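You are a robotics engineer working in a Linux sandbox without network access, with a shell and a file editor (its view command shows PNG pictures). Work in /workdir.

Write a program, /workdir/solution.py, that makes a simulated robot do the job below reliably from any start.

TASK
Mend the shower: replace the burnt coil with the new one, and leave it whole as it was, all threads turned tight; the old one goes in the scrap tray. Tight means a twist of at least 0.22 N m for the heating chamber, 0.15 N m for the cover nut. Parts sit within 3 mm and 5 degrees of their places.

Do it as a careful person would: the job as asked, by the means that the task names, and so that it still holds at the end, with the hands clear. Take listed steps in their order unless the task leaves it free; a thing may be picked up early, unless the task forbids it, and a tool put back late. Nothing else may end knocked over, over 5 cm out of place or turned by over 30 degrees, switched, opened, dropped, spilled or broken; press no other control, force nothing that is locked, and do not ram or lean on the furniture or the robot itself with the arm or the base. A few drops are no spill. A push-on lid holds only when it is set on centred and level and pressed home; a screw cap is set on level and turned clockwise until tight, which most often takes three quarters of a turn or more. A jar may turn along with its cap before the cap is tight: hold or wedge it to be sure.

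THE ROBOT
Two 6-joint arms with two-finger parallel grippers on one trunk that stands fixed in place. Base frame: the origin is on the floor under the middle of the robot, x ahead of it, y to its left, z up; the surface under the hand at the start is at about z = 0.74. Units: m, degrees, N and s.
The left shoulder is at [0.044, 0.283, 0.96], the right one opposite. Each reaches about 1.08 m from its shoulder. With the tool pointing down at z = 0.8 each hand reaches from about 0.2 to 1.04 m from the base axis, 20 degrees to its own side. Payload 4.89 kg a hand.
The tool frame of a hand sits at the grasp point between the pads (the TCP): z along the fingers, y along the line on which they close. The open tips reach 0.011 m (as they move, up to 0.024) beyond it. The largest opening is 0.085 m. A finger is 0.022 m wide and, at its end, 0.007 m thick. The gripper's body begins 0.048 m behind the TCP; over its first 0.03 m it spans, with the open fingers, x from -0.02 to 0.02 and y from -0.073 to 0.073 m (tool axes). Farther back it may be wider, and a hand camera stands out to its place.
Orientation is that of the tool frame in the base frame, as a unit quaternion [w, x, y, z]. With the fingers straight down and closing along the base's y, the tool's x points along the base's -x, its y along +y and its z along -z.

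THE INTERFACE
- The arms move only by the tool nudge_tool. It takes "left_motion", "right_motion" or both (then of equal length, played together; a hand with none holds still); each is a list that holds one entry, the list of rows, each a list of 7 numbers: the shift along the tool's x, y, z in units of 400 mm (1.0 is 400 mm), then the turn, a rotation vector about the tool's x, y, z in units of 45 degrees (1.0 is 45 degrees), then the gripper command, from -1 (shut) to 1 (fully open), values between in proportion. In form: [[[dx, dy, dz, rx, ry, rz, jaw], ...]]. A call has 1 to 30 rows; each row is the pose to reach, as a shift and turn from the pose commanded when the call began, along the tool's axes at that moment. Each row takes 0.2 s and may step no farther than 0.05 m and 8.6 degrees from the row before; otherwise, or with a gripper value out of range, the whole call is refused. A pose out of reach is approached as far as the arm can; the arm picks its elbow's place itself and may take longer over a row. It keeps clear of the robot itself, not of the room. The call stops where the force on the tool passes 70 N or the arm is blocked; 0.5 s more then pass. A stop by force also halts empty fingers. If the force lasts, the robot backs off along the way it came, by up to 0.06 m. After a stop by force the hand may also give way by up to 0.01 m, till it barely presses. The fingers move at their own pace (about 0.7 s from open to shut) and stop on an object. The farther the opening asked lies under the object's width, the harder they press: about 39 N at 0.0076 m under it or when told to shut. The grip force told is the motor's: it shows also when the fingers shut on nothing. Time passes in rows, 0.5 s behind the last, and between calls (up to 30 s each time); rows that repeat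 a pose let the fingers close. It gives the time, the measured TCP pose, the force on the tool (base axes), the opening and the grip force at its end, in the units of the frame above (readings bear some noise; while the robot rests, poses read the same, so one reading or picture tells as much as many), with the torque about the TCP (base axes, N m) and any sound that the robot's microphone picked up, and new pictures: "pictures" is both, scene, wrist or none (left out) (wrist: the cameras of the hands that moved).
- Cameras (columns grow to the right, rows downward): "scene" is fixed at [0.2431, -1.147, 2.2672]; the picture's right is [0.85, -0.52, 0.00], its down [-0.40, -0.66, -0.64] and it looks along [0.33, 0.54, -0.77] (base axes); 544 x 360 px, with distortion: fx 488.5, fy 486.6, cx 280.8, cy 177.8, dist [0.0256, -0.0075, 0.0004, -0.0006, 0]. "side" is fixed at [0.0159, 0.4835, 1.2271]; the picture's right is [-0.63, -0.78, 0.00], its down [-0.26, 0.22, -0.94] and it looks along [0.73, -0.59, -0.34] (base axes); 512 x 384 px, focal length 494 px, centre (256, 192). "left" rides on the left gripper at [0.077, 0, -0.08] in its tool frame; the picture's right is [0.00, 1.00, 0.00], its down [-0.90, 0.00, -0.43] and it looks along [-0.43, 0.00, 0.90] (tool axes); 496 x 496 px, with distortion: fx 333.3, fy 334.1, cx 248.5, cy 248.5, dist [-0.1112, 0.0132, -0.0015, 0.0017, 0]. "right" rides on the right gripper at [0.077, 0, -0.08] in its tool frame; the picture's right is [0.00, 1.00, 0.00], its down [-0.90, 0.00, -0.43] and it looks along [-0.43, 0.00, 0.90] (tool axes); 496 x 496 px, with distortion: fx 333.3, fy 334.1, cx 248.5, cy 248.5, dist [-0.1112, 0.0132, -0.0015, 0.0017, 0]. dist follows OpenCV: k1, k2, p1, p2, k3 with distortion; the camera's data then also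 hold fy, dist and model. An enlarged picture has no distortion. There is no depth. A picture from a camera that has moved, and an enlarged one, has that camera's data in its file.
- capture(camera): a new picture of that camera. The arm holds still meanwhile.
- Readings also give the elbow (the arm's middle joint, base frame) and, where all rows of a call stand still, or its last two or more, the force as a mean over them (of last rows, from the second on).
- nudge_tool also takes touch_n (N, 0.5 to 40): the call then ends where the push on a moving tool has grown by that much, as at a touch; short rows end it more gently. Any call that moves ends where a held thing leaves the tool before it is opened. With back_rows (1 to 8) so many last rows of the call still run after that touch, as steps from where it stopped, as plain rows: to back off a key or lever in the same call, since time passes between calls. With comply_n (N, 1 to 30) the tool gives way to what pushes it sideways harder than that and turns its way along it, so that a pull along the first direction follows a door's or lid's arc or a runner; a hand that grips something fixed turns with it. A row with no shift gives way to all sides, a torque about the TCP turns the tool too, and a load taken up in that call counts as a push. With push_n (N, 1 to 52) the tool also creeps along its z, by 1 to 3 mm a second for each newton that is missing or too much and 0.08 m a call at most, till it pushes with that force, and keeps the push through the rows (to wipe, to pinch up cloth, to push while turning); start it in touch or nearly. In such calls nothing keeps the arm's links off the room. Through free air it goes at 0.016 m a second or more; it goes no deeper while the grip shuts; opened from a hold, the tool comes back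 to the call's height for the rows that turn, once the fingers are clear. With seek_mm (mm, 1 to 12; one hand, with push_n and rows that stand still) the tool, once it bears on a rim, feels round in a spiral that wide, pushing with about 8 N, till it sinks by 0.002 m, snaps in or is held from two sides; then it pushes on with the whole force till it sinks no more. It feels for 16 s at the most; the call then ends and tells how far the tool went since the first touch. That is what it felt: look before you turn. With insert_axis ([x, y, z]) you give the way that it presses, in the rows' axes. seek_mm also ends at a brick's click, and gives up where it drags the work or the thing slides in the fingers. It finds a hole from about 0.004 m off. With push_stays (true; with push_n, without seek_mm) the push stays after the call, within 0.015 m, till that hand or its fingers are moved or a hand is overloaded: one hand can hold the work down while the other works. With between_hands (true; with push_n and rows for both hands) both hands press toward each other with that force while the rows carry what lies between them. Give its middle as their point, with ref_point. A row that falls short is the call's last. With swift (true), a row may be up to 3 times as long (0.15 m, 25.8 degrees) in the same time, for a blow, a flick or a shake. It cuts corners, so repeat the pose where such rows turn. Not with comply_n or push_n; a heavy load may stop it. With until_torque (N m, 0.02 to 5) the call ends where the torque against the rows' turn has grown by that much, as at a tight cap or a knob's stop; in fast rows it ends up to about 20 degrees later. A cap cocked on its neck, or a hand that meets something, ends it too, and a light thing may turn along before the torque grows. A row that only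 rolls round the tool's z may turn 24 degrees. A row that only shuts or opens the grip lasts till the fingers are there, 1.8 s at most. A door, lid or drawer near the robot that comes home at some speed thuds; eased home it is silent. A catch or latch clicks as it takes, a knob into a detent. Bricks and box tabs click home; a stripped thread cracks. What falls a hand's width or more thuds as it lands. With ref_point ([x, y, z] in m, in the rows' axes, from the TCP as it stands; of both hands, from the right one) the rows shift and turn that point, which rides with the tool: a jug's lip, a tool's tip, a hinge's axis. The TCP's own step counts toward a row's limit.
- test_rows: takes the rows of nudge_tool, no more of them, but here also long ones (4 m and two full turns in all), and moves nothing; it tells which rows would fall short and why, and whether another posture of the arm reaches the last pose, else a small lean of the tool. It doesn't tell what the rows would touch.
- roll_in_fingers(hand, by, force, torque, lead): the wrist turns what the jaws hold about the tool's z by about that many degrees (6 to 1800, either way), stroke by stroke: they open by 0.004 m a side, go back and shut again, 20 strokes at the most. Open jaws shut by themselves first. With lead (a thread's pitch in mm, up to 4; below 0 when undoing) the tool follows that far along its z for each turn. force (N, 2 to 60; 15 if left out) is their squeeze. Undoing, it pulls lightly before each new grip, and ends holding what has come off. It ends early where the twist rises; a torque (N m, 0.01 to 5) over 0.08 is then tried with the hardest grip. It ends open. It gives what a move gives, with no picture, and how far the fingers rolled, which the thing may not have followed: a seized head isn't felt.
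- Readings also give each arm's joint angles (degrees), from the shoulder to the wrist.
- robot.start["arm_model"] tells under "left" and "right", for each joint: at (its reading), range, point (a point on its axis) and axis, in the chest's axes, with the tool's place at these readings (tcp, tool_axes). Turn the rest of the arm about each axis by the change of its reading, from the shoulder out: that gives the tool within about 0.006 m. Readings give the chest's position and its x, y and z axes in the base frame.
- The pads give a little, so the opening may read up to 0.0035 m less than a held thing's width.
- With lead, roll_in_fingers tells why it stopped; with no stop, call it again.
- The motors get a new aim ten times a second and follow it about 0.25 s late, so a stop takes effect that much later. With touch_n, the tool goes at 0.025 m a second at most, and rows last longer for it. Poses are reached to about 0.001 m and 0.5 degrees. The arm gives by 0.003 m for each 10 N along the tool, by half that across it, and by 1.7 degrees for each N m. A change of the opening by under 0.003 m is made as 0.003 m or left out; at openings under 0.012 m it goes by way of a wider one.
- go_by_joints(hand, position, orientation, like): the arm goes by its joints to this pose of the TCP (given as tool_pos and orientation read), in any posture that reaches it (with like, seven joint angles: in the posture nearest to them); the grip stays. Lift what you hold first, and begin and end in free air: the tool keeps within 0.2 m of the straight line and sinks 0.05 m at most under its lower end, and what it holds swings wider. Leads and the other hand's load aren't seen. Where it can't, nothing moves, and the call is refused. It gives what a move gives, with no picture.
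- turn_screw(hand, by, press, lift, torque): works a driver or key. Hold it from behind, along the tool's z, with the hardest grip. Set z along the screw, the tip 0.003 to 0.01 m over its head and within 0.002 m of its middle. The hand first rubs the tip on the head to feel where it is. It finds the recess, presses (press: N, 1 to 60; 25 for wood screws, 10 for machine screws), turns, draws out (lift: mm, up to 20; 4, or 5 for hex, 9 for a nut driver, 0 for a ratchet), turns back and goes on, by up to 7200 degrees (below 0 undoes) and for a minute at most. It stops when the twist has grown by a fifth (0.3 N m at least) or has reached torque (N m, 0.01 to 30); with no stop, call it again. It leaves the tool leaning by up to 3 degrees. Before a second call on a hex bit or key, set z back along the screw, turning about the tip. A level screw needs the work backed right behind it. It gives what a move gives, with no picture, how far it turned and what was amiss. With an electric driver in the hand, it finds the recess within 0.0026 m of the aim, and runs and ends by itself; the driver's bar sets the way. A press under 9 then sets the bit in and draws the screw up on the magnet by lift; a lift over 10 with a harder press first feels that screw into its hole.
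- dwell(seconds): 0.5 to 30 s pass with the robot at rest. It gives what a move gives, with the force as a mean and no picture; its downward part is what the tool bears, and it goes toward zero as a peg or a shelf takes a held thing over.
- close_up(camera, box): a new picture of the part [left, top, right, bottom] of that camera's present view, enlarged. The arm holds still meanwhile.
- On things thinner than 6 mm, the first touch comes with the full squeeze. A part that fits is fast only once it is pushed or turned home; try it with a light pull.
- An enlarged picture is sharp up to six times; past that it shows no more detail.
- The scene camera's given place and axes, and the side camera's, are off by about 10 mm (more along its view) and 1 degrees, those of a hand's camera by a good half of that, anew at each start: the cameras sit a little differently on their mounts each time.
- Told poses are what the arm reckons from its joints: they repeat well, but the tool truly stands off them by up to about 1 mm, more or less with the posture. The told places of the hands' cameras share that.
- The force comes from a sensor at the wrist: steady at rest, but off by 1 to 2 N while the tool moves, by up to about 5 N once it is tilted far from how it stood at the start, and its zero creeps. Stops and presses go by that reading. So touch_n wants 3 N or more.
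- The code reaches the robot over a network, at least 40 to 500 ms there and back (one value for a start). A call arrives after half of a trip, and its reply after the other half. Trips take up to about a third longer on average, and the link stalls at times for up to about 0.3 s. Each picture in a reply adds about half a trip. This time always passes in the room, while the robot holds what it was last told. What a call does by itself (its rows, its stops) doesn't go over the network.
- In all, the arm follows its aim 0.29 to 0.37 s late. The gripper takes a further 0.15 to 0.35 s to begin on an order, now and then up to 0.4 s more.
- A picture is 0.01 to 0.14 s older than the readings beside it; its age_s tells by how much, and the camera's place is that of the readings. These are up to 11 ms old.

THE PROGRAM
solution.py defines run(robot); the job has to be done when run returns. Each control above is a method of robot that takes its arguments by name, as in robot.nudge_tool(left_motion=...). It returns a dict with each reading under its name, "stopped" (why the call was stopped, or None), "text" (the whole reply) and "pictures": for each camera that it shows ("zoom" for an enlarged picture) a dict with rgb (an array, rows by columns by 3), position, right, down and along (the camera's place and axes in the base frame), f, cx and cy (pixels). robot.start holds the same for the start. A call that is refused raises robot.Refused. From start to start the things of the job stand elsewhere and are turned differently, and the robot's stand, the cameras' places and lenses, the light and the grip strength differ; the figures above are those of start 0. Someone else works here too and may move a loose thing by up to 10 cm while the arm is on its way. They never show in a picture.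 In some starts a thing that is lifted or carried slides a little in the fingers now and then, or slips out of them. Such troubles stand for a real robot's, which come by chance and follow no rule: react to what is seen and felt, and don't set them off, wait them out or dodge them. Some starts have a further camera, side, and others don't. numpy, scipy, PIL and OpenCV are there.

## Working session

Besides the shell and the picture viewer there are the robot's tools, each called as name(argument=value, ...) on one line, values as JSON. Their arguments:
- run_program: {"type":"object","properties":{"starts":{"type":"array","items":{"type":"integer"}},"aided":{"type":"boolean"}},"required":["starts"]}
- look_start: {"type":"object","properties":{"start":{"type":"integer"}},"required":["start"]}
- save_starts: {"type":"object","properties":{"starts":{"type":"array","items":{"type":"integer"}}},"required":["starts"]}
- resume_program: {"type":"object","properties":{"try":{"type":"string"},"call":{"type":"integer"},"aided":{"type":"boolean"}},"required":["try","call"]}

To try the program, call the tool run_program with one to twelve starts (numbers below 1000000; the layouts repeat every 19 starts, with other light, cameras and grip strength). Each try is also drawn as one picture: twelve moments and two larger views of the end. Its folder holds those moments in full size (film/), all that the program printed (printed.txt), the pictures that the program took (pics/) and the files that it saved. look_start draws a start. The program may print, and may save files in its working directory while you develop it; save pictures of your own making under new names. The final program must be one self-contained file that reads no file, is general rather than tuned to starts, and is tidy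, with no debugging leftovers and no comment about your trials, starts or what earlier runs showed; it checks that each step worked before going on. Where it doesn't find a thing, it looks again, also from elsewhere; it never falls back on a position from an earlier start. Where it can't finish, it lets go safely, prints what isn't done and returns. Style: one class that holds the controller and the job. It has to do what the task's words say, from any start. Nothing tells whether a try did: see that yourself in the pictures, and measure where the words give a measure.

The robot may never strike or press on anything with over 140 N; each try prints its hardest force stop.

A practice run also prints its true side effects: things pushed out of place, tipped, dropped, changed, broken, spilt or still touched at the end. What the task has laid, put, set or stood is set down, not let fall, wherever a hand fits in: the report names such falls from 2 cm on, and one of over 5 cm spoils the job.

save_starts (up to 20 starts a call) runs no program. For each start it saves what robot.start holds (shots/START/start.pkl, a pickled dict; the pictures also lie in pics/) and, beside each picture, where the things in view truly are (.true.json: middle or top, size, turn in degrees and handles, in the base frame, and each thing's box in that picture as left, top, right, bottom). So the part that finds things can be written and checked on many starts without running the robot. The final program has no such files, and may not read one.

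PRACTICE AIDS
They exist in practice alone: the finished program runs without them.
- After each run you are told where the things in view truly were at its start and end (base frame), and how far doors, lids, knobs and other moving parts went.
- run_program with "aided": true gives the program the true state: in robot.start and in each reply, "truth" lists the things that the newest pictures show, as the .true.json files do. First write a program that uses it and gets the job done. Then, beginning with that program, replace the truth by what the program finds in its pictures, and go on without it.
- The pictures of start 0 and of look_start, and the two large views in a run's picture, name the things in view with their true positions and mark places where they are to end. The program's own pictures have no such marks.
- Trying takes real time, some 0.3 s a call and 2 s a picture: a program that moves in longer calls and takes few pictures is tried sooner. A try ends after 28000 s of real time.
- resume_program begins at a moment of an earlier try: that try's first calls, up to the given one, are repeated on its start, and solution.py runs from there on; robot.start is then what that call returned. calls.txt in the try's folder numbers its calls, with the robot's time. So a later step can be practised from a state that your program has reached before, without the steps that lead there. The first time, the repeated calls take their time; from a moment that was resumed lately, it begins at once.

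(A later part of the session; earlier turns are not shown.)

```bash
cd /workdir; sed -n 1,480p dev/main.py
```

```text
"""Mend an electric shower: swap its burnt coil for the new one and close it again.

The right arm does the work and sees with its hand camera.  Lengths are in metres and
angles in degrees.  A hand pose is (position, yaw, lean): the fingers close level, point
straight down at lean 0, and point along the yaw direction as the lean grows.
"""
from types import SimpleNamespace

import cv2
import numpy as np
from scipy import ndimage
from scipy.optimize import least_squares
from scipy.spatial import cKDTree
from scipy.spatial.transform import Rotation

UP = np.array([0.0, 0.0, 1.0])

# The robot.
ARM_AXIS = np.array([0.06, -0.42, 0.0])
SHOULDER_HEIGHT = 0.96
ARM_LENGTH = 0.817
WRIST_RANGE = 166
FULL_OPENING = 0.085
GIVE = 0.005  # how far the opening may read under the width of a held part
CAMERA_PLACE = np.array([0.077, 0.0, -0.08])
CAMERA_AXES = Rotation.from_euler("zy", [90, -25.5], degrees=True).as_matrix()
LEFT_REST, RIGHT_REST = np.array([0.35, 0.55, 1.15]), np.array([0.5, -0.4, 1.15])

# The map of the table, and the places from which the hand camera surveys it.
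NOMINAL_TABLE = 0.74
CELL = 0.004
GRID = np.stack(np.meshgrid(np.arange(0.2, 1.4, CELL), np.arange(-1.0, 0.8, CELL), [0.0],
                            indexing="ij"), -1)[:, :, 0]
LOOKOUTS = [(0.66, -0.45, 1.17), (0.66, -0.2, 1.17), (0.6, 0.08, 1.17)]
FURTHER_LOOKOUTS = [(0.5, -0.1, 1.17), (0.5, -0.6, 1.17), (0.72, -0.6, 1.15), (0.5, 0.25, 1.12)]

# Colours as (log red/green, log blue/green), measured from white.
TABLE_TINT = np.array([-0.22, -0.17])
WOOD, BRASS, RED, BLUE, GREY = (0.27, -0.36), (0.23, -1.0), (1.0, 0.0), (-0.75, 0.45), (0.0, 0.03)

# The shower: heights are above the table.
BODY_RADIUS, BODY_HEIGHT = 0.068, 0.083
FITTINGS = [((-0.075, 0.135), (-0.058, 0.058), 0.016),  # its board: along, across, height
            ((0.04, 0.13), (-0.14, 0.0), 0.04),  # its wires
            ((0.0, 0.15), (-0.035, 0.035), 0.07)]  # its pipe
FACE_HEIGHT = 0.150
HOLE_RINGS = np.array([0.027, 0.034, 0.041, 0.047])
SPRAY_HOLES = np.concatenate([
    radius * np.exp(2j * np.pi * (np.arange(count) + ring % 2 / 2) / count)
    for ring, (radius, count) in enumerate(zip(HOLE_RINGS, (20, 26, 32, 38)))])
TRAY_FLOOR = 0.004

# The work.
STROKE = 320  # the wrist's turn between two grips on a thread
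SLANT = 45  # the lean at which a coil is put in its socket
LOW_SLANT = 30  # the most that the hand leans forward just above the table
SEATED = 0.0025  # how near to its expected height a part must come to be in its place
TRIES = 8


def level(angle):
    """The level unit vector with this heading."""
    return np.array([np.cos(np.radians(angle)), np.sin(np.radians(angle)), 0.0])


def heading(vector):
    return np.degrees(np.arctan2(vector[1], vector[0]))


def wrap(angle):
    return (angle + 180) % 360 - 180


def level_distance(a, b):
    return np.linalg.norm((a - b)[..., :2], axis=-1)


def bearing(position):
    """The heading of the arm's plane when its wrist is over this position."""
    return heading(position - ARM_AXIS) - np.degrees(
        np.arcsin(0.134 / max(level_distance(position, ARM_AXIS), 0.2)))


def tool_axes(yaw, lean=0.0):
    turn = Rotation.from_euler("yz", [-lean, yaw], degrees=True)
    return turn.as_matrix() * [-1, 1, -1]


def finger_reach(opening):
    """How far the fingertips reach beyond the TCP."""
    return np.sqrt(0.0575 ** 2 - (opening / 2 - 0.0055) ** 2) - 0.033


def square_grid(half, step):
    """The points of a square round the origin, as complex numbers."""
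    steps = np.arange(-half, half, step)
    return (steps + 1j * steps[:, None]).ravel()


def rings(profile, foot, axis, count=48):
    """Points on the circles (height, radius) of a round part."""
    first = np.cross(axis, UP if abs(axis[2]) < 0.9 else level(0))
    first /= np.linalg.norm(first)
    angles = np.arange(count)[:, None] * 2 * np.pi / count
    circle = np.cos(angles) * first + np.sin(angles) * np.cross(axis, first)
    return np.concatenate([foot + height * axis + radius * circle for height, radius in profile])


def make_part(name, profile, tint, seat, grip, width, clear, lean=0, rest=0.0, pitch=0.0,
              tight=0.0, snaps=False):
    """A round part of the shower.

    profile: its outline as (height, radius) pairs; seat: height of its foot when fitted;
    grip, width, lean: how far above the foot, how wide and at what lean the fingers take it;
    clear: the lift from its seat that frees it; rest: how high it sits before it is turned or
    pressed home; tight: the torque that it is turned to.
    """
    return SimpleNamespace(
        name=name, profile=np.array(profile), tint=tint, seat=seat, grip=grip, width=width,
        clear=clear, lean=lean, rest=rest, pitch=pitch, tight=tight, snaps=snaps,
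        length=profile[-1][0], radius=max(radius for _, radius in profile),
        foot=None, axis=UP, floor=None, yaw=0.0, mounted=True, slides=0)


def placed(part, foot, axis=UP):
    """A part as it would be at another place."""
    return SimpleNamespace(**{**vars(part), "foot": foot, "axis": axis})


def middle(part):
    return part.foot + part.length / 2 * part.axis


class ShowerMender:
    """The controller of the right arm, its perception, and the job."""

    def __init__(self, robot):
        self.robot = robot
        self.state = dict(robot.start)
        self.aim = self.measured()
        self.opening = FULL_OPENING
        self.lens = robot.start["pictures"]["right"]
        self.camera_place, self.camera_axes = CAMERA_PLACE, CAMERA_AXES
        self.white = np.zeros(2)
        self.table = NOMINAL_TABLE
        self.bare = self.fixed = None
        self.shower = self.tray = self.held = None
        self.cover_yaw = 0.0

        self.nut = make_part(
            "cover nut", [(0, 0.0161), (0.0165, 0.0161), (0.02, 0.0105)], GREY,
            seat=0.171, grip=0.008, width=0.0315, clear=0.012,
            rest=0.0075, pitch=0.00125, tight=0.3)
        self.washer = make_part(
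            "rubber washer", [(0, 0.0175), (0.008, 0.0175)], RED,
            seat=0.163, grip=0.0058, width=0.035, clear=0.02)
        self.cover = make_part(
            "spray cover", [(0, 0.064), (0.04, 0.063), (0.074, 0.052), (0.0741, 0.02),
                            (0.087, 0.02)], GREY,
            seat=0.076, grip=0.0815, width=0.04, clear=0.107, lean=10)
        self.chamber = make_part(
            "heating chamber", [(0, 0.0272), (0.055, 0.0272), (0.07, 0.022), (0.0701, 0.004),
                                (0.108, 0.004)], BLUE,
            seat=0.075, grip=0.05, width=0.0525, clear=0.044,
            rest=0.005, pitch=0.0025, tight=0.45)
        self.burnt, self.coil = (make_part(
            name, [(0, 0.0085), (0.0069, 0.0085), (0.007, 0.0135), (0.051, 0.0135)], tint,
            seat=0.068, grip=0.031, width=0.0267, clear=0.015, lean=SLANT,
            rest=0.0022, snaps=True) for name, tint in (("burnt coil", GREY), ("new coil", BRASS)))
        self.coil.mounted = False
        self.casing = [self.nut, self.washer, self.cover, self.chamber]
        self.parts = self.casing + [self.burnt, self.coil]

    # ---------------------------------------------------------------- the job

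    def run(self):
        steps = [("survey the table", self.survey), ("find the new coil", self.find, self.coil)]
        steps += [(f"take off the {part.name}", self.take_off, part) for part in self.casing]
        steps += [("scrap the burnt coil", self.scrap_burnt_coil)]
        steps += [(f"fit the {part.name}", self.put_on, part)
                  for part in [self.coil] + self.casing[::-1]]
        try:
            self.rest_left_arm()
            while steps:
                self.persist(*steps[0][1:])
                steps.pop(0)
            print("The shower is mended.")
        except (RuntimeError, self.robot.Refused) as trouble:
            print(f"Stopped: {trouble}. Not done: {', '.join(step[0] for step in steps)}.")
        self.withdraw()

    def persist(self, step, *arguments):
        """Do a step; after trouble, empty the hand and begin the step again."""
        for tries_left in range(TRIES - 1, -1, -1):
            try:
                self.empty_hand()
                return step(*arguments)
            except RuntimeError as trouble:
                if not tries_left:
                    raise
                print(f"Trying again: {trouble}.")

    def empty_hand(self):
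        if self.held and not self.held.part.mounted:
            self.park()
        self.release()

    def withdraw(self):
        try:
            self.persist(self.travel, RIGHT_REST, 0)
        except (RuntimeError, self.robot.Refused) as trouble:
            print(f"The hand could not withdraw: {trouble}.")

    def take_off(self, part):
        """Put a part on the table if it is on the shower, and see how it lies there."""
        if part.mounted:
            self.dismount(part, part.lean)
            self.park()
        self.find(part)

    def scrap_burnt_coil(self):
        part = self.burnt
        if self.find_tray() and not part.mounted:
            part.foot = None
            return
        if part.mounted:
            self.dismount(part, self.lean_for_tray())
        else:
            self.find(part)
            self.pick_up(part)
        for _ in range(3):
            place, lean = self.tray_place(), self.resting_lean()
            self.travel(self.resting(place + 0.06 * UP, bearing(place), lean), bearing(place), lean)
            if self.see_tray(self.look()) is None:
                self.find_tray()
            if level_distance(place, self.tray_place()) < 0.012:
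                break
        self.set_down(self.tray_place(), bearing(place))
        if not self.find_tray():
            raise RuntimeError("the burnt coil is not in the tray")
        part.foot = None

    def fetch(self, part):
        """Take a part so that the hand can hold it upright over the shower.

        A lying part is taken at a slant, so that a turn of the wrist stands it up.
        """
        for _ in range(8):
            self.take_off(part)
            if part.axis[2] > 0.7 and part is not self.coil:
                return self.pick_up(part)
            grasp = self.slanted_grasp(part)
            if self.room(grasp, part) < 0.012:
                self.pick_up(part)
            else:
                self.seize(part, grasp)
                if part is self.coil:
                    return None
            self.park()
        raise RuntimeError(f"the {part.name} cannot be stood up")

    def put_on(self, part):
        """Fit a part to the shower; the cover goes back turned as it was."""
        self.fetch(part)
        yaw = bearing(self.shower)
        if part.pitch:
            yaw += STROKE / 2
        elif part is self.cover:
            as_it_was = wrap(2 * (self.angles()[0] + self.cover_yaw - part.yaw - yaw)) / 2
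            yaw += np.clip(as_it_was, -35, 35)
        self.mount(part, yaw)

    # ---------------------------------------------------------------- work on the shower

    def seat(self, part):
        return self.shower + part.seat * UP

    def over_seat(self, part):
        return self.seat(part) + (part.clear + 0.018) * UP

    def gap(self, part):
        """How far above its seat the held part is."""
        return self.held_pose()[0][2] - self.seat(part)[2]

    def suppose_mounted(self, part):
        part.foot, part.axis, part.mounted = self.seat(part), UP, True

    def dismount(self, part, lean):
        self.suppose_mounted(part)
        yaw = bearing(self.shower) - (STROKE / 2 if part.pitch else 0)
        self.seize(part, self.grasp(part, yaw, lean))
        if part.pitch:
            self.unscrew(part)
        self.learn_hold()
        self.lift_off(part)
        self.has_slid()

    def lift_off(self, part):
        rise = self.over_seat(part)[2] - self.held_pose()[0][2]
        options = {"step": 0.003} if part.snaps else {"step": 0.005, "touch_n": 15}
        if self.move(self.aim[0] + rise * UP, **options):
            raise RuntimeError(f"the {part.name} does not come off")
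        part.mounted = False

    def mount(self, part, yaw):
        """Bring the held part over the shower, lower it into its place and make it fast."""
        position = self.carrying(self.over_seat(part), yaw, part.lean)
        self.travel(position, yaw, part.lean)
        self.settle(position, yaw, part.lean)
        if part.slides < 3 and self.has_slid():
            foot, axis = self.held_pose()
            if level_distance(foot, self.shower) > 0.0016 or np.hypot(*axis[:2]) > 0.03:
                part.slides += 1
                raise RuntimeError(f"the {part.name} has slid askew in the fingers")
        part.mounted = True
        if not self.feel_into_place(part):
            self.lift_off(part)
            raise RuntimeError(f"the {part.name} does not go into its place")
        if part.pitch:
            self.screw_home(part)
        if part.snaps:
            self.press_home(part)
        self.release()
        self.suppose_mounted(part)

    def feel_into_place(self, part):
        for seeks_left in (2, 1, 0):
            self.lower(self.gap(part) - part.rest + 0.004)
            if not seeks_left or self.gap(part) - part.rest < SEATED:
                break
            self.play([self.aim] * 3, push_n=6, seek_mm=5, insert_axis=(-self.aim[1][2]).tolist())
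        return abs(self.gap(part) - part.rest) < SEATED

    def press_home(self, part):
        """Press a coil into its socket until it snaps in."""
        for _ in range(16):
            self.move(self.aim[0] - 0.002 * UP, hold=2)
            if "snap" in self.state["text"]:
                return
            if self.state["right_ft_force"][2] > 54:
                break
        raise RuntimeError(f"the {part.name} does not snap in")

    def unscrew(self, part):
        """Undo the held part stroke by stroke until a light pull lifts it."""
        for _ in range(12):
            self.spin(-STROKE, part.pitch)
            position, height = self.aim[0], self.measured()[0][2]
            self.move(position + 0.004 * UP, step=0.002)
            if self.measured()[0][2] - height > 0.0027:
                return
            self.move(position)
            self.regrip(part, STROKE)
        raise RuntimeError(f"the {part.name} does not unscrew")

    def screw_home(self, part):
        """Turn the held part down its thread, and then slowly on to its torque."""
        self.move(np.append(self.shower[:2], self.measured()[0][2] - 0.001), self.angles()[0], 0)
        for _ in range(12):
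            firm = self.spin(self.wrist_room(), part.pitch, step=18, until_torque=part.tight / 3)
            if firm and self.tighten(part):
                break
            self.regrip(part, self.wrist_room() - STROKE)
        else:
            raise RuntimeError(f"the {part.name} does not turn tight")
        if self.gap(part) > 0.0028:
            raise RuntimeError(f"the {part.name} is tight short of its seat")

    def tighten(self, part):
        """Turn on in small steps; true once the part's torque has been read twice."""
        if self.wrist_room() < 80:
            self.regrip(part, -100)
        reached = 0
        for _ in range(16):
            self.spin(5, part.pitch)
            reached += self.state["right_ft_torque"][2] >= part.tight
            if reached == 2:
                return True
        return False

    def wrist_room(self):
        """How far the wrist may still turn clockwise."""
        return STROKE / 2 - self.state["right_joint angles"][-1]

    def regrip(self, part, angle):
        position = np.append(self.shower[:2], self.aim[0][2])
        self.release(0.012)
        self.move(position, self.angles()[0], 0)
        self.spin(angle)
        self.close_on(part, part.width)

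    # ---------------------------------------------------------------- taking and setting down

    @staticmethod
    def grasp(part, yaw, lean):
        """The grasp (position, yaw, lean, width) across a part at its gripping height."""
        depth = finger_reach(part.width) - 0.004
        position = part.foot + part.grip * part.axis - depth * tool_axes(yaw, lean)[:, 2]
        return position, yaw, lean, part.width

    def slanted_grasp(self, part):
        """A grasp from which the wrist can tip a part by a quarter turn."""
        lean = SLANT if part.snaps else LOW_SLANT
        if abs(part.axis[2]) > 0.7:
            return self.grasp(part, bearing(part.foot), lean)
        return self.grasp(part, heading(part.axis), lean - 90)

    def standing_grasps(self, part):
        yaw = bearing(part.foot)
        if part is self.cover:
            yaw += wrap(2 * (bearing(self.shower) + part.yaw - self.cover_yaw - yaw)) / 2
        leans = (self.lean_for_tray(), 0) if part.snaps else (part.lean,)
        return [self.grasp(part, yaw + turn, lean)
                for lean in leans for turn in (0, 30, -30, 60, -60, 90, -90, 130, -130)]

    @staticmethod
    def lying_grasps(part):
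        """Grasps across a lying part, and by its ends."""
        grasps = []
        for width, turns in ((part.width, (0, 180)), (part.length, (90, -90))):
            for lean in (0, 15, -15, 30, -30):
                sine, cosine = np.sin(np.radians(abs(lean))), np.cos(np.radians(lean))
                depth = (part.radius - 0.0035 - 0.011 * sine) / cosine - finger_reach(width)
                for yaw in heading(part.axis) + np.array(turns):
                    position = middle(part) + depth * tool_axes(yaw, lean)[:, 2]
                    grasps.append((position, yaw, lean, width))
        return grasps

    def pick_up(self, part):
        """Seize a loose part with the first of the grasps that leave the hand the most room."""
        grasps = (self.standing_grasps if abs(part.axis[2]) > 0.7 else self.lying_grasps)(part)
        rooms = [self.room(grasp, part) for grasp in grasps]
        if not max(rooms):
            raise RuntimeError(f"there is no room to take the {part.name}")
        self.seize(part, grasps[int(np.argmax(rooms))])

    def seize(self, part, grasp):
        """Come down on a part and grip it.  On the shower it may sit higher than its seat."""
        position, yaw, lean, width = grasp
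        top = rings(part.profile, part.foot, part.axis)[:, 2].max() + part.mounted * part.clear
        above = position + min(top + 0.015 + finger_reach(width) - position[2], 0.08) * UP
        self.set_opening(FULL_OPENING if part.mounted else width + 0.018)
        self.travel(above, yaw, lean)
        self.settle(above, yaw, lean)
        for _ in range(2):
            if not self.move(position, step=0.005, touch_n=6):
                break
        short = self.measured()[0][2] - position[2]
        if short > 0.003:
            self.move(self.measured()[0] + 0.0015 * UP)
            if not part.mounted:
                raise RuntimeError(f"something is in the way at the {part.name}")
            part.foot = part.foot + (short + 0.0015) * UP
        self.close_on(part, width)
        if not part.mounted:
            self.learn_hold()

    def close_on(self, part, width):
        """Shut the fingers on a part and note how it sits in them."""
        self.set_opening(width - 0.007 if part is self.washer else 0)
        found = self.state["right_gripper_width"]
        if part.snaps and part.mounted:
            width = max(width, found)  # a coil that has fallen across its socket is wider
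        if not -GIVE < found - width < 0.003:
            self.set_opening(max(width, found) + 0.018)
            part.mounted = False
            raise RuntimeError(f"the fingers missed the {part.name}")
        position, axes = self.measured()
        foot, axis = (part.foot - position) @ axes, part.axis @ axes
        foot[1] -= (foot + part.length / 2 * axis)[1]
        if abs(axis[1]) < 0.5:
            foot[1] = axis[1] = 0
        self.held = SimpleNamespace(part=part, foot=foot, axis=axis / np.linalg.norm(axis),
                                    width=width, marks=None)

    def held_pose(self):
        position, axes = self.measured()
        return position + axes @ self.held.foot, axes @ self.held.axis

    def carrying(self, foot, yaw, lean):
```

```bash
cd /workdir; sed -n 480,900p dev/main.py
```

```text
    def carrying(self, foot, yaw, lean):
        """The TCP position that puts the held part's foot at a place."""
        return foot - tool_axes(yaw, lean) @ self.held.foot

    def resting_lean(self):
        """The lean at which the held part stands, or else lies flat.  The new coil always lies."""
        x, y, z = self.held.axis
        if abs(y) > 0.5:
            return self.angles()[1]
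        standing = np.degrees(np.arctan2(-x, -z))
        if abs(standing) < 52 and self.held.part is not self.coil:
            return standing
        lying = wrap(2 * standing + 180) / 2
        return lying if abs(lying) < 70 else wrap(2 * standing) / 2

    def resting(self, place, yaw, lean):
        """The TCP position at which the held part rests on a place."""
        part, axis = self.held.part, tool_axes(yaw, lean) @ self.held.axis
        height = part.length / 2 if abs(axis[2]) > 0.7 else part.radius
        return self.carrying(place + height * UP - part.length / 2 * axis, yaw, lean)

    def release(self, play=0.016):
        if self.held:
            part, width = self.held.part, self.held.width
            part.foot, part.axis = self.held_pose()
            self.held = None
            self.set_opening(width + play)

    def note_drop(self):
        """Reckon with a part that has left the fingers: it is somewhere below them."""
        part = self.held.part
        part.foot, part.axis = self.held_pose()
        self.held = None
        part.mounted = level_distance(part.foot, self.shower) < 0.02
        if part.mounted:
            self.suppose_mounted(part)
        else:
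            part.foot[2] = self.table
        raise RuntimeError(f"the {part.name} slipped out of the fingers")

    def lower(self, depth):
        """Go down until the held part rests on something, by this depth at the most."""
        end = self.aim[0] - depth * UP
        for _ in range(4):
            height = self.measured()[0][2]
            if not self.move(end, step=0.003, touch_n=4):
                return False
            if height - self.measured()[0][2] < 0.001 or self.measured()[0][2] - end[2] < 0.006:
                break
        return True

    def set_down(self, place, yaw):
        part = self.held.part
        for looks_left in (2, 1, 0):
            lean = self.resting_lean()
            self.travel(self.resting(place + 0.025 * UP, yaw, lean), yaw, lean)
            if not (looks_left and self.has_slid()):
                break
        if not self.lower(0.05):
            raise RuntimeError(f"nothing bears the {part.name}")
        self.release()
        if part.axis[2] > 0.7 and abs(part.foot[2] - place[2]) < 0.0015:
            part.floor = part.foot[2]

    def park(self):
        """Set the held part down on a free piece of the table.

        A lying part is laid so that it can be taken at a slant from there.
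        """
        part, lean = self.held.part, self.resting_lean()
        axis = tool_axes(0, lean) @ self.held.axis
        for place in self.free_places(part):
            yaws = [bearing(place)]
            if abs(axis[2]) < 0.7:
                yaws = [bearing(place) + turn - heading(axis) for turn in (0, 30, -30, 60, -60)
                        if self.fit_for_slant(part, place, bearing(place) + turn)]
            for yaw in yaws:
                grasp = self.resting(place, yaw, lean), yaw, lean, self.held.width
                if self.room(grasp, part, lowest=-0.005) >= 0.03:
                    return self.set_down(place, yaw)
        raise RuntimeError(f"there is no room for the {part.name}")

    def fit_for_slant(self, part, place, yaw):
        lying = placed(part, place + part.radius * UP - part.length / 2 * level(yaw), level(yaw))
        return self.room(self.slanted_grasp(lying), part) >= 0.03

    # ---------------------------------------------------------------- room on the table

    def tray_place(self):
        return self.tray + TRAY_FLOOR * UP - 0.012 * level(heading(self.tray - ARM_AXIS))

    def tray_grasp(self, lean):
        place = self.tray_place()
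        return self.grasp(placed(self.burnt, place), bearing(place), lean)

    def lean_for_tray(self):
        """The least lean with which the arm reaches the tray with ease."""
        for lean in (15, 25, 35):
            position, yaw, _, _ = self.tray_grasp(lean)
            if self.posture(position + 0.06 * UP, yaw, lean).stretch < 0.95:
                return lean
        return SLANT

    def free_places(self, part):
        """Places on the table for a part, the nearest to the shower first.

        The casing keeps out of the way of the leaning hand at the tray and at the socket.
        """
        taken = self.heights(0, part) > 0
        taken |= level_distance(GRID, self.tray) < 0.07
        for other in self.parts:
            if other is not part and other.foot is not None and not other.mounted:
                taken |= level_distance(GRID, middle(other)) < other.radius + 0.04
        if not part.snaps:
            socket = placed(self.coil, self.seat(self.coil))
            for grasp in (self.tray_grasp(SLANT), self.grasp(socket, bearing(self.shower), SLANT)):
                points = self.hand_points(*grasp)
                taken[self.cells(points[points[:, 2] < self.table + part.length + 0.03])] = True
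        free = ndimage.distance_transform_edt(~taken) * CELL > part.radius + 0.055
        free &= ndimage.distance_transform_edt(self.bare) * CELL > part.radius + 0.1
        places = GRID[::5, ::5][free[::5, ::5]] + self.table * UP
        reach = level_distance(places, ARM_AXIS)
        places = places[(reach > 0.42) & (reach < 0.82)]
        return places[np.argsort(level_distance(places, self.shower))]

    @staticmethod
    def cells(points):
        index = np.rint((points[..., :2] - GRID[0, 0, :2]) / CELL).astype(int)
        index = np.clip(index, 0, np.array(GRID.shape[:2]) - 1)
        return index[..., 0], index[..., 1]

    def heights(self, margin, without=None):
        """The height of what stands on each cell of the table, widened by a margin."""
        heights = self.fixed.copy()
        held = self.held.part if self.held else None
        for part in self.parts:
            if part.foot is None or part is without or part is held:
                continue
            for height in np.union1d(part.profile[:, 0], np.arange(0, part.length, 0.01)):
                centre = part.foot + height * part.axis
                radius = np.interp(height, *part.profile.T)
                top = centre[2] + radius * np.hypot(*part.axis[:2]) - self.table
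                row, column = self.cells(centre)
                span = np.s_[max(row - 20, 0):row + 21, max(column - 20, 0):column + 21]
                under = level_distance(GRID[span], centre) < radius + CELL / 2
                heights[span] = np.maximum(heights[span], top * under)
        size = 2 * int(round(margin / CELL)) + 1
        return cv2.dilate(heights, cv2.getStructuringElement(cv2.MORPH_ELLIPSE, (size, size)))

    def room(self, grasp, part, lowest=0.001):
        """The margin that a grasp leaves round the open hand; 0 if it is not possible."""
        position, yaw, lean, width = grasp
        posture = self.posture(position + 0.04 * UP, yaw, lean)
        if posture.stretch > 0.985 or abs(posture.wrist) > WRIST_RANGE:
            return 0
        points = self.hand_points(position, yaw, lean, width + 0.018)
        above = points[:, 2] - self.table
        if above.min() < lowest:
            return 0
        for margin in (0.03, 0.02, 0.012, 0.008, 0.004, 0.001):
            under = self.heights(margin, part)[self.cells(points)]
            if not np.any((under > 0) & (above < under + margin / 2)):
                return margin
        return 0

    @staticmethod
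    def posture(position, yaw, lean):
        """The arm at a hand pose: how stretched it is, its wrist's turn, and its low links."""
        axes = tool_axes(yaw, lean)
        outer = position - 0.242 * axes[:, 2]
        ahead, side = level(bearing(outer)), level(bearing(outer) + 90)
        back = np.cross(side, axes[:, 2])
        back /= np.linalg.norm(back)
        inner = outer + 0.1 * back
        out, rise = (inner - ARM_AXIS) @ ahead, inner[2] - SHOULDER_HEIGHT
        stretch = np.hypot(out, rise) / ARM_LENGTH
        slope = np.arccos(min(stretch, 1)) - np.arctan2(rise, out)
        forearm = np.sin(slope) * UP - np.cos(slope) * ahead
        links = [outer, inner, inner - 0.065 * side]
        links += [inner - 0.13 * side + length * forearm for length in np.arange(0, 0.35, 0.05)]
        wrist = np.degrees(np.arctan2(np.cross(back, axes[:, 0]) @ axes[:, 2], back @ axes[:, 0]))
        return SimpleNamespace(stretch=stretch, wrist=wrist, links=np.array(links))

    def hand_points(self, position, yaw, lean, opening):
        """Points on the outside of the fingers, the gripper, its camera and the forearm."""
        opening = min(opening, FULL_OPENING)
        tip, half = finger_reach(opening), opening / 2
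        points = [(x, side * y, tip - back)
                  for back, thick, wide in ((0, 0.007, 0.011), (0.012, 0.01, 0.011),
                                            (0.025, 0.016, 0.011), (0.04, 0.024, 0.015))
                  for side in (-1, 1) for y in (half, half + thick) for x in (-wide, 0, wide)]
        points += [(x, y, z) for x in (-0.02, 0.02) for z in (-0.035, -0.06, -0.08)
                   for y in np.linspace(-half - 0.032, half + 0.032, 7)]
        points += [CAMERA_PLACE + 0.024 * np.array([x, y, z])
                   for x in (-1, 0, 1) for y in (-1, 0, 1) for z in (-1, 1)]
        body = rings([(-0.1, 0.042), (-0.14, 0.042), (-0.18, 0.05)], np.zeros(3), UP, 12)
        hand = np.vstack([points, body]) @ tool_axes(yaw, lean).T + position
        link = rings([(-0.06, 0), (-0.04, 0.05)], np.zeros(3), UP, 6)
        arm = self.posture(position, yaw, lean).links[:, None] + link
        return np.vstack([hand, arm.reshape(-1, 3)])

    # ---------------------------------------------------------------- motion

    def note(self, reply):
        self.state.update(reply)
        return reply.get("stopped")

    def measured(self, hand="right"):
        quaternion = np.roll(self.state[hand + "_orientation"], -1)
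        return np.array(self.state[hand + "_tool_pos"]), Rotation.from_quat(quaternion).as_matrix()

    def angles(self):
        """The yaw and lean that the hand is told to hold; the yaw is unwound like the wrist."""
        position, axes = self.aim
        yaw = heading(axes[:, 1]) - 90
        lean = np.degrees(np.arctan2(axes[:, 2] @ level(yaw), -axes[2, 2]))
        return self.unwound(position, yaw), lean

    @staticmethod
    def unwound(position, yaw):
        return bearing(position) + wrap(yaw - bearing(position))

    @staticmethod
    def rows(start, poses, opening):
        position, axes = start
        return [[*((goal - position) @ axes / 0.4),
                 *(Rotation.from_matrix(axes.T @ goal_axes).as_rotvec(degrees=True) / 45),
                 opening / FULL_OPENING * 2 - 1] for goal, goal_axes in poses]

    def send(self, rows, end, **options):
        """Play rows that lead to a pose, and keep track of the commanded pose."""
        start = self.aim
        stopped = self.note(self.robot.nudge_tool(right_motion=[np.array(rows).tolist()], **options))
        self.aim = self.measured() if stopped or "push_n" in options else end
        if stopped and "row's line" in stopped:
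            way = end[0] - start[0]
            self.aim = start[0] + way * ((self.aim[0] - start[0]) @ way) / (way @ way), start[1]
        if self.held and ("left the tool" in (stopped or "")
                          or self.state["right_gripper_width"] < self.held.width - GIVE):
            self.note_drop()
        return stopped

    def play(self, poses, **options):
        for first in range(0, len(poses), 30):
            batch = poses[first:first + 30]
            stopped = self.send(self.rows(self.aim, batch, self.opening), batch[-1], **options)
            if stopped:
                return stopped
        return None

    @staticmethod
    def line(start, end, step):
        """Evenly spaced (x, y, z, yaw, lean) after start, up to end."""
        change = end - start
        count = max(np.linalg.norm(change[:3]) / step, np.linalg.norm(change[3:]) / 7.5, 1)
        return np.linspace(start, end, int(np.ceil(count)) + 1)[1:]

    def move(self, position, yaw=None, lean=None, step=0.03, hold=0, **options):
        """Go in a straight line; tells why the move was stopped, if it was."""
        start = np.r_[self.aim[0], self.angles()]
        if yaw is None:
            poses = [(row[:3], self.aim[1]) for row in self.line(start, np.r_[position, start[3:]], step)]
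        else:
            end = np.r_[position, self.unwound(position, yaw), lean]
            poses = [(row[:3], tool_axes(*row[3:])) for row in self.line(start, end, step)]
        return self.play(poses + poses[-1:] * hold, **options)

    def travel(self, position, yaw, lean=0):
        """Go to a pose in free air, over whatever stands in the way."""
        start = np.r_[self.aim[0], self.angles()]
        end = np.r_[position, self.unwound(position, yaw), lean]
        path = np.vstack([start, self.line(start, end, 0.03)])
        if self.fixed is not None and np.any(np.abs(end - start)[[0, 1, 3, 4]] > (0.005, 0.005, 3, 3)):
            heights = self.heights(0.016)
            needed = np.array([row[2] + self.rise_needed(row, heights) for row in path])
            needed = ndimage.maximum_filter1d(needed - path[:, 2], 3) + path[:, 2]
            path[:, 2] = np.minimum(np.maximum.accumulate(needed),
                                    np.maximum.accumulate(needed[::-1])[::-1])
        corners = [start, *path, end]
        poses = [(row[:3], tool_axes(*row[3:])) for before, after in zip(corners, corners[1:])
                 if np.any(before != after) for row in self.line(before, after, 0.04)]
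        if self.play(poses):
            raise RuntimeError("the arm met something on its way")
        if np.linalg.norm(self.measured()[0] - position) > 0.002:
            self.settle(position, yaw, lean)

    def rise_needed(self, row, heights):
        width = self.held.width if self.held else self.state["right_gripper_width"]
        points = self.hand_points(row[:3], row[3], row[4], width)
        if self.held:
            profile = [(0, 0), *self.held.part.profile]
            load = rings(profile, self.held.foot, self.held.axis, 16)
            points = np.vstack([points, load @ tool_axes(*row[3:]).T + row[:3]])
        return max(0, np.max(heights[self.cells(points)] + self.table + 0.012 - points[:, 2]))

    def settle(self, position, yaw, lean):
        """Take up a nearby pose afresh, so that no error of earlier moves is kept."""
        axes = tool_axes(yaw, lean)
        try:
            self.note(self.robot.go_by_joints(
                hand="right", position=position.tolist(),
                orientation=np.roll(Rotation.from_matrix(axes).as_quat(), 1).tolist(),
                like=list(self.state["right_joint angles"])))
            self.aim = position, axes
        except self.robot.Refused:
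            self.aim = self.measured()

    def spin(self, angle, pitch=0.0, step=22, **options):
        """Roll about the fingers' axis, clockwise from above, following a thread's pitch."""
        position, axes = self.aim
        advance = pitch * angle / 360
        shares = np.linspace(0, 1, int(np.ceil(abs(angle) / step)) + 1)[1:]
        jaw = self.opening / FULL_OPENING * 2 - 1
        rows = [[0, 0, share * advance / 0.4, 0, 0, share * angle / 45, jaw] for share in shares]
        turn = Rotation.from_euler("z", angle, degrees=True).as_matrix()
        return self.send(rows, (position + advance * axes[:, 2], axes @ turn), **options)

    def set_opening(self, opening):
        opening = min(opening, FULL_OPENING)
        if opening != self.opening:
            self.opening = opening
            self.play([self.aim])

    def rest_left_arm(self):
        position, axes = self.measured("left")
        places = np.linspace(position, LEFT_REST, 20)[1:]
        rows = self.rows((position, axes), [(place, axes) for place in places], FULL_OPENING)
        self.note(self.robot.nudge_tool(left_motion=[np.array(rows).tolist()]))

    # ---------------------------------------------------------------- the hand camera

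    def view(self, picture):
        """A picture with the pose of the hand that took it."""
        position = self.measured()[0]
        told = np.column_stack([picture[axis] for axis in ("right", "down", "along")])
        axes = Rotation.from_matrix(told @ CAMERA_AXES.T).as_matrix()
        matrix = np.array([[picture["f"], 0, picture["cx"]],
                           [0, picture.get("fy", picture["f"]), picture["cy"]], [0, 0, 1]])
        colour = np.log(cv2.GaussianBlur(picture["rgb"].astype(np.float32), (0, 0), 1) + 5)
        return SimpleNamespace(picture=picture, position=position, axes=axes, matrix=matrix,
                               distortion=np.array(picture.get("dist", np.zeros(5)), float),
                               chroma=colour[..., [0, 2]] - colour[..., 1:2],
                               opening=self.state["right_gripper_width"])

    def look(self):
        reply = self.robot.capture(camera="right")
        self.note(reply)
        return self.view(reply["pictures"]["right"])

    def look_closely(self, point, size):
        """An enlarged picture of a square of this size round a point."""
        whole = self.view(self.lens)
        whole.axes = self.measured()[1]
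        side = whole.chroma.shape[0]
        half = min(size / 2 / self.pixel_size(whole, point), side / 2)
        centre = np.clip(self.project(whole, point), half, side - half)
        reply = self.robot.close_up(camera="right", box=np.r_[centre - half, centre + half].astype(int).tolist())
        self.note(reply)
        return self.view(reply["pictures"]["zoom"])

    def eye(self, view):
        return view.position + view.axes @ self.camera_place, view.axes @ self.camera_axes

    def pixel_size(self, view, point):
        return np.linalg.norm(point - self.eye(view)[0]) / view.matrix[0, 0]

    def table_pixel(self, view):
        return (self.eye(view)[0][2] - self.table) / view.matrix[0, 0]

    def project(self, view, points):
        origin, axes = self.eye(view)
        local = (points - origin) @ axes
        x, y = np.clip(np.moveaxis(local[..., :2] / np.maximum(local[..., 2:], 1e-3), -1, 0), -1.3, 1.3)
        k1, k2, p1, p2, k3 = view.distortion
        square = x * x + y * y
        gain = 1 + square * (k1 + square * (k2 + square * k3))
        flat = np.stack([x * gain + 2 * p1 * x * y + p2 * (square + 2 * x * x),
                         y * gain + 2 * p2 * x * y + p1 * (square + 2 * y * y)], -1)
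        return flat * np.diag(view.matrix)[:2] + view.matrix[:2, 2]

    def indices(self, view, points):
        """The rows and columns of the pixels nearest to where points are seen."""
        limits = np.array(view.chroma.shape[1::-1]) - 1
        pixels = np.rint(np.clip(self.project(view, points), 0, limits)).astype(int)
        return pixels[..., 1], pixels[..., 0]

    @staticmethod
    def undistort(view, pixels):
        pixels = np.asarray(pixels, float).reshape(-1, 1, 2)
        return cv2.undistortPointsIter(pixels, view.matrix, view.distortion, None, None,
                                       (cv2.TERM_CRITERIA_COUNT, 20, 0))[:, 0]

    def onto_level(self, view, pixels, height):
        """Where the lines of sight through pixels meet a level plane."""
        origin, axes = self.eye(view)
        flat = self.undistort(view, pixels)
        rays = np.c_[flat, np.ones(len(flat))] @ axes.T
        return origin + rays * (height - origin[2]) / np.minimum(rays[:, 2:], -1e-3)

    def from_above(self, view, mask, height):
        """A mask of a picture, laid on the map at a height."""
        pixels = self.project(view, GRID + height * UP).astype(np.float32)
        return cv2.remap(mask.astype(np.uint8), pixels, None, cv2.INTER_NEAREST) > 0

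    def tinted(self, view, tint, spread):
        return np.linalg.norm(view.chroma - self.white - tint, axis=-1) < spread

    def fingers(self, view):
        """The pixels that the fingers and the gripper may cover."""
        mask = np.zeros(view.chroma.shape[:2], np.uint8)
        tip, half = finger_reach(view.opening) + 0.002, view.opening / 2
        boxes = [[(x, side * y, z) for x in (-0.014, 0.014)
                  for y, z in ((half - 0.002, tip), (half + 0.013, tip), (half - 0.002, -0.03),
                               (half + 0.04, -0.03), (0.01, -0.065), (0.08, -0.065))]
                 for side in (-1, 1)]
        boxes.append([(x, y, -0.056) for x in (-0.022, 0.022) for y in (-0.06, 0, 0.06)])
        for box in boxes:
            pixels = self.project(view, np.array(box) @ view.axes.T + view.position)
            cv2.fillConvexPoly(mask, cv2.convexHull(np.clip(pixels, -9999, 9999).astype(np.int32)), 1)
        return mask > 0
```

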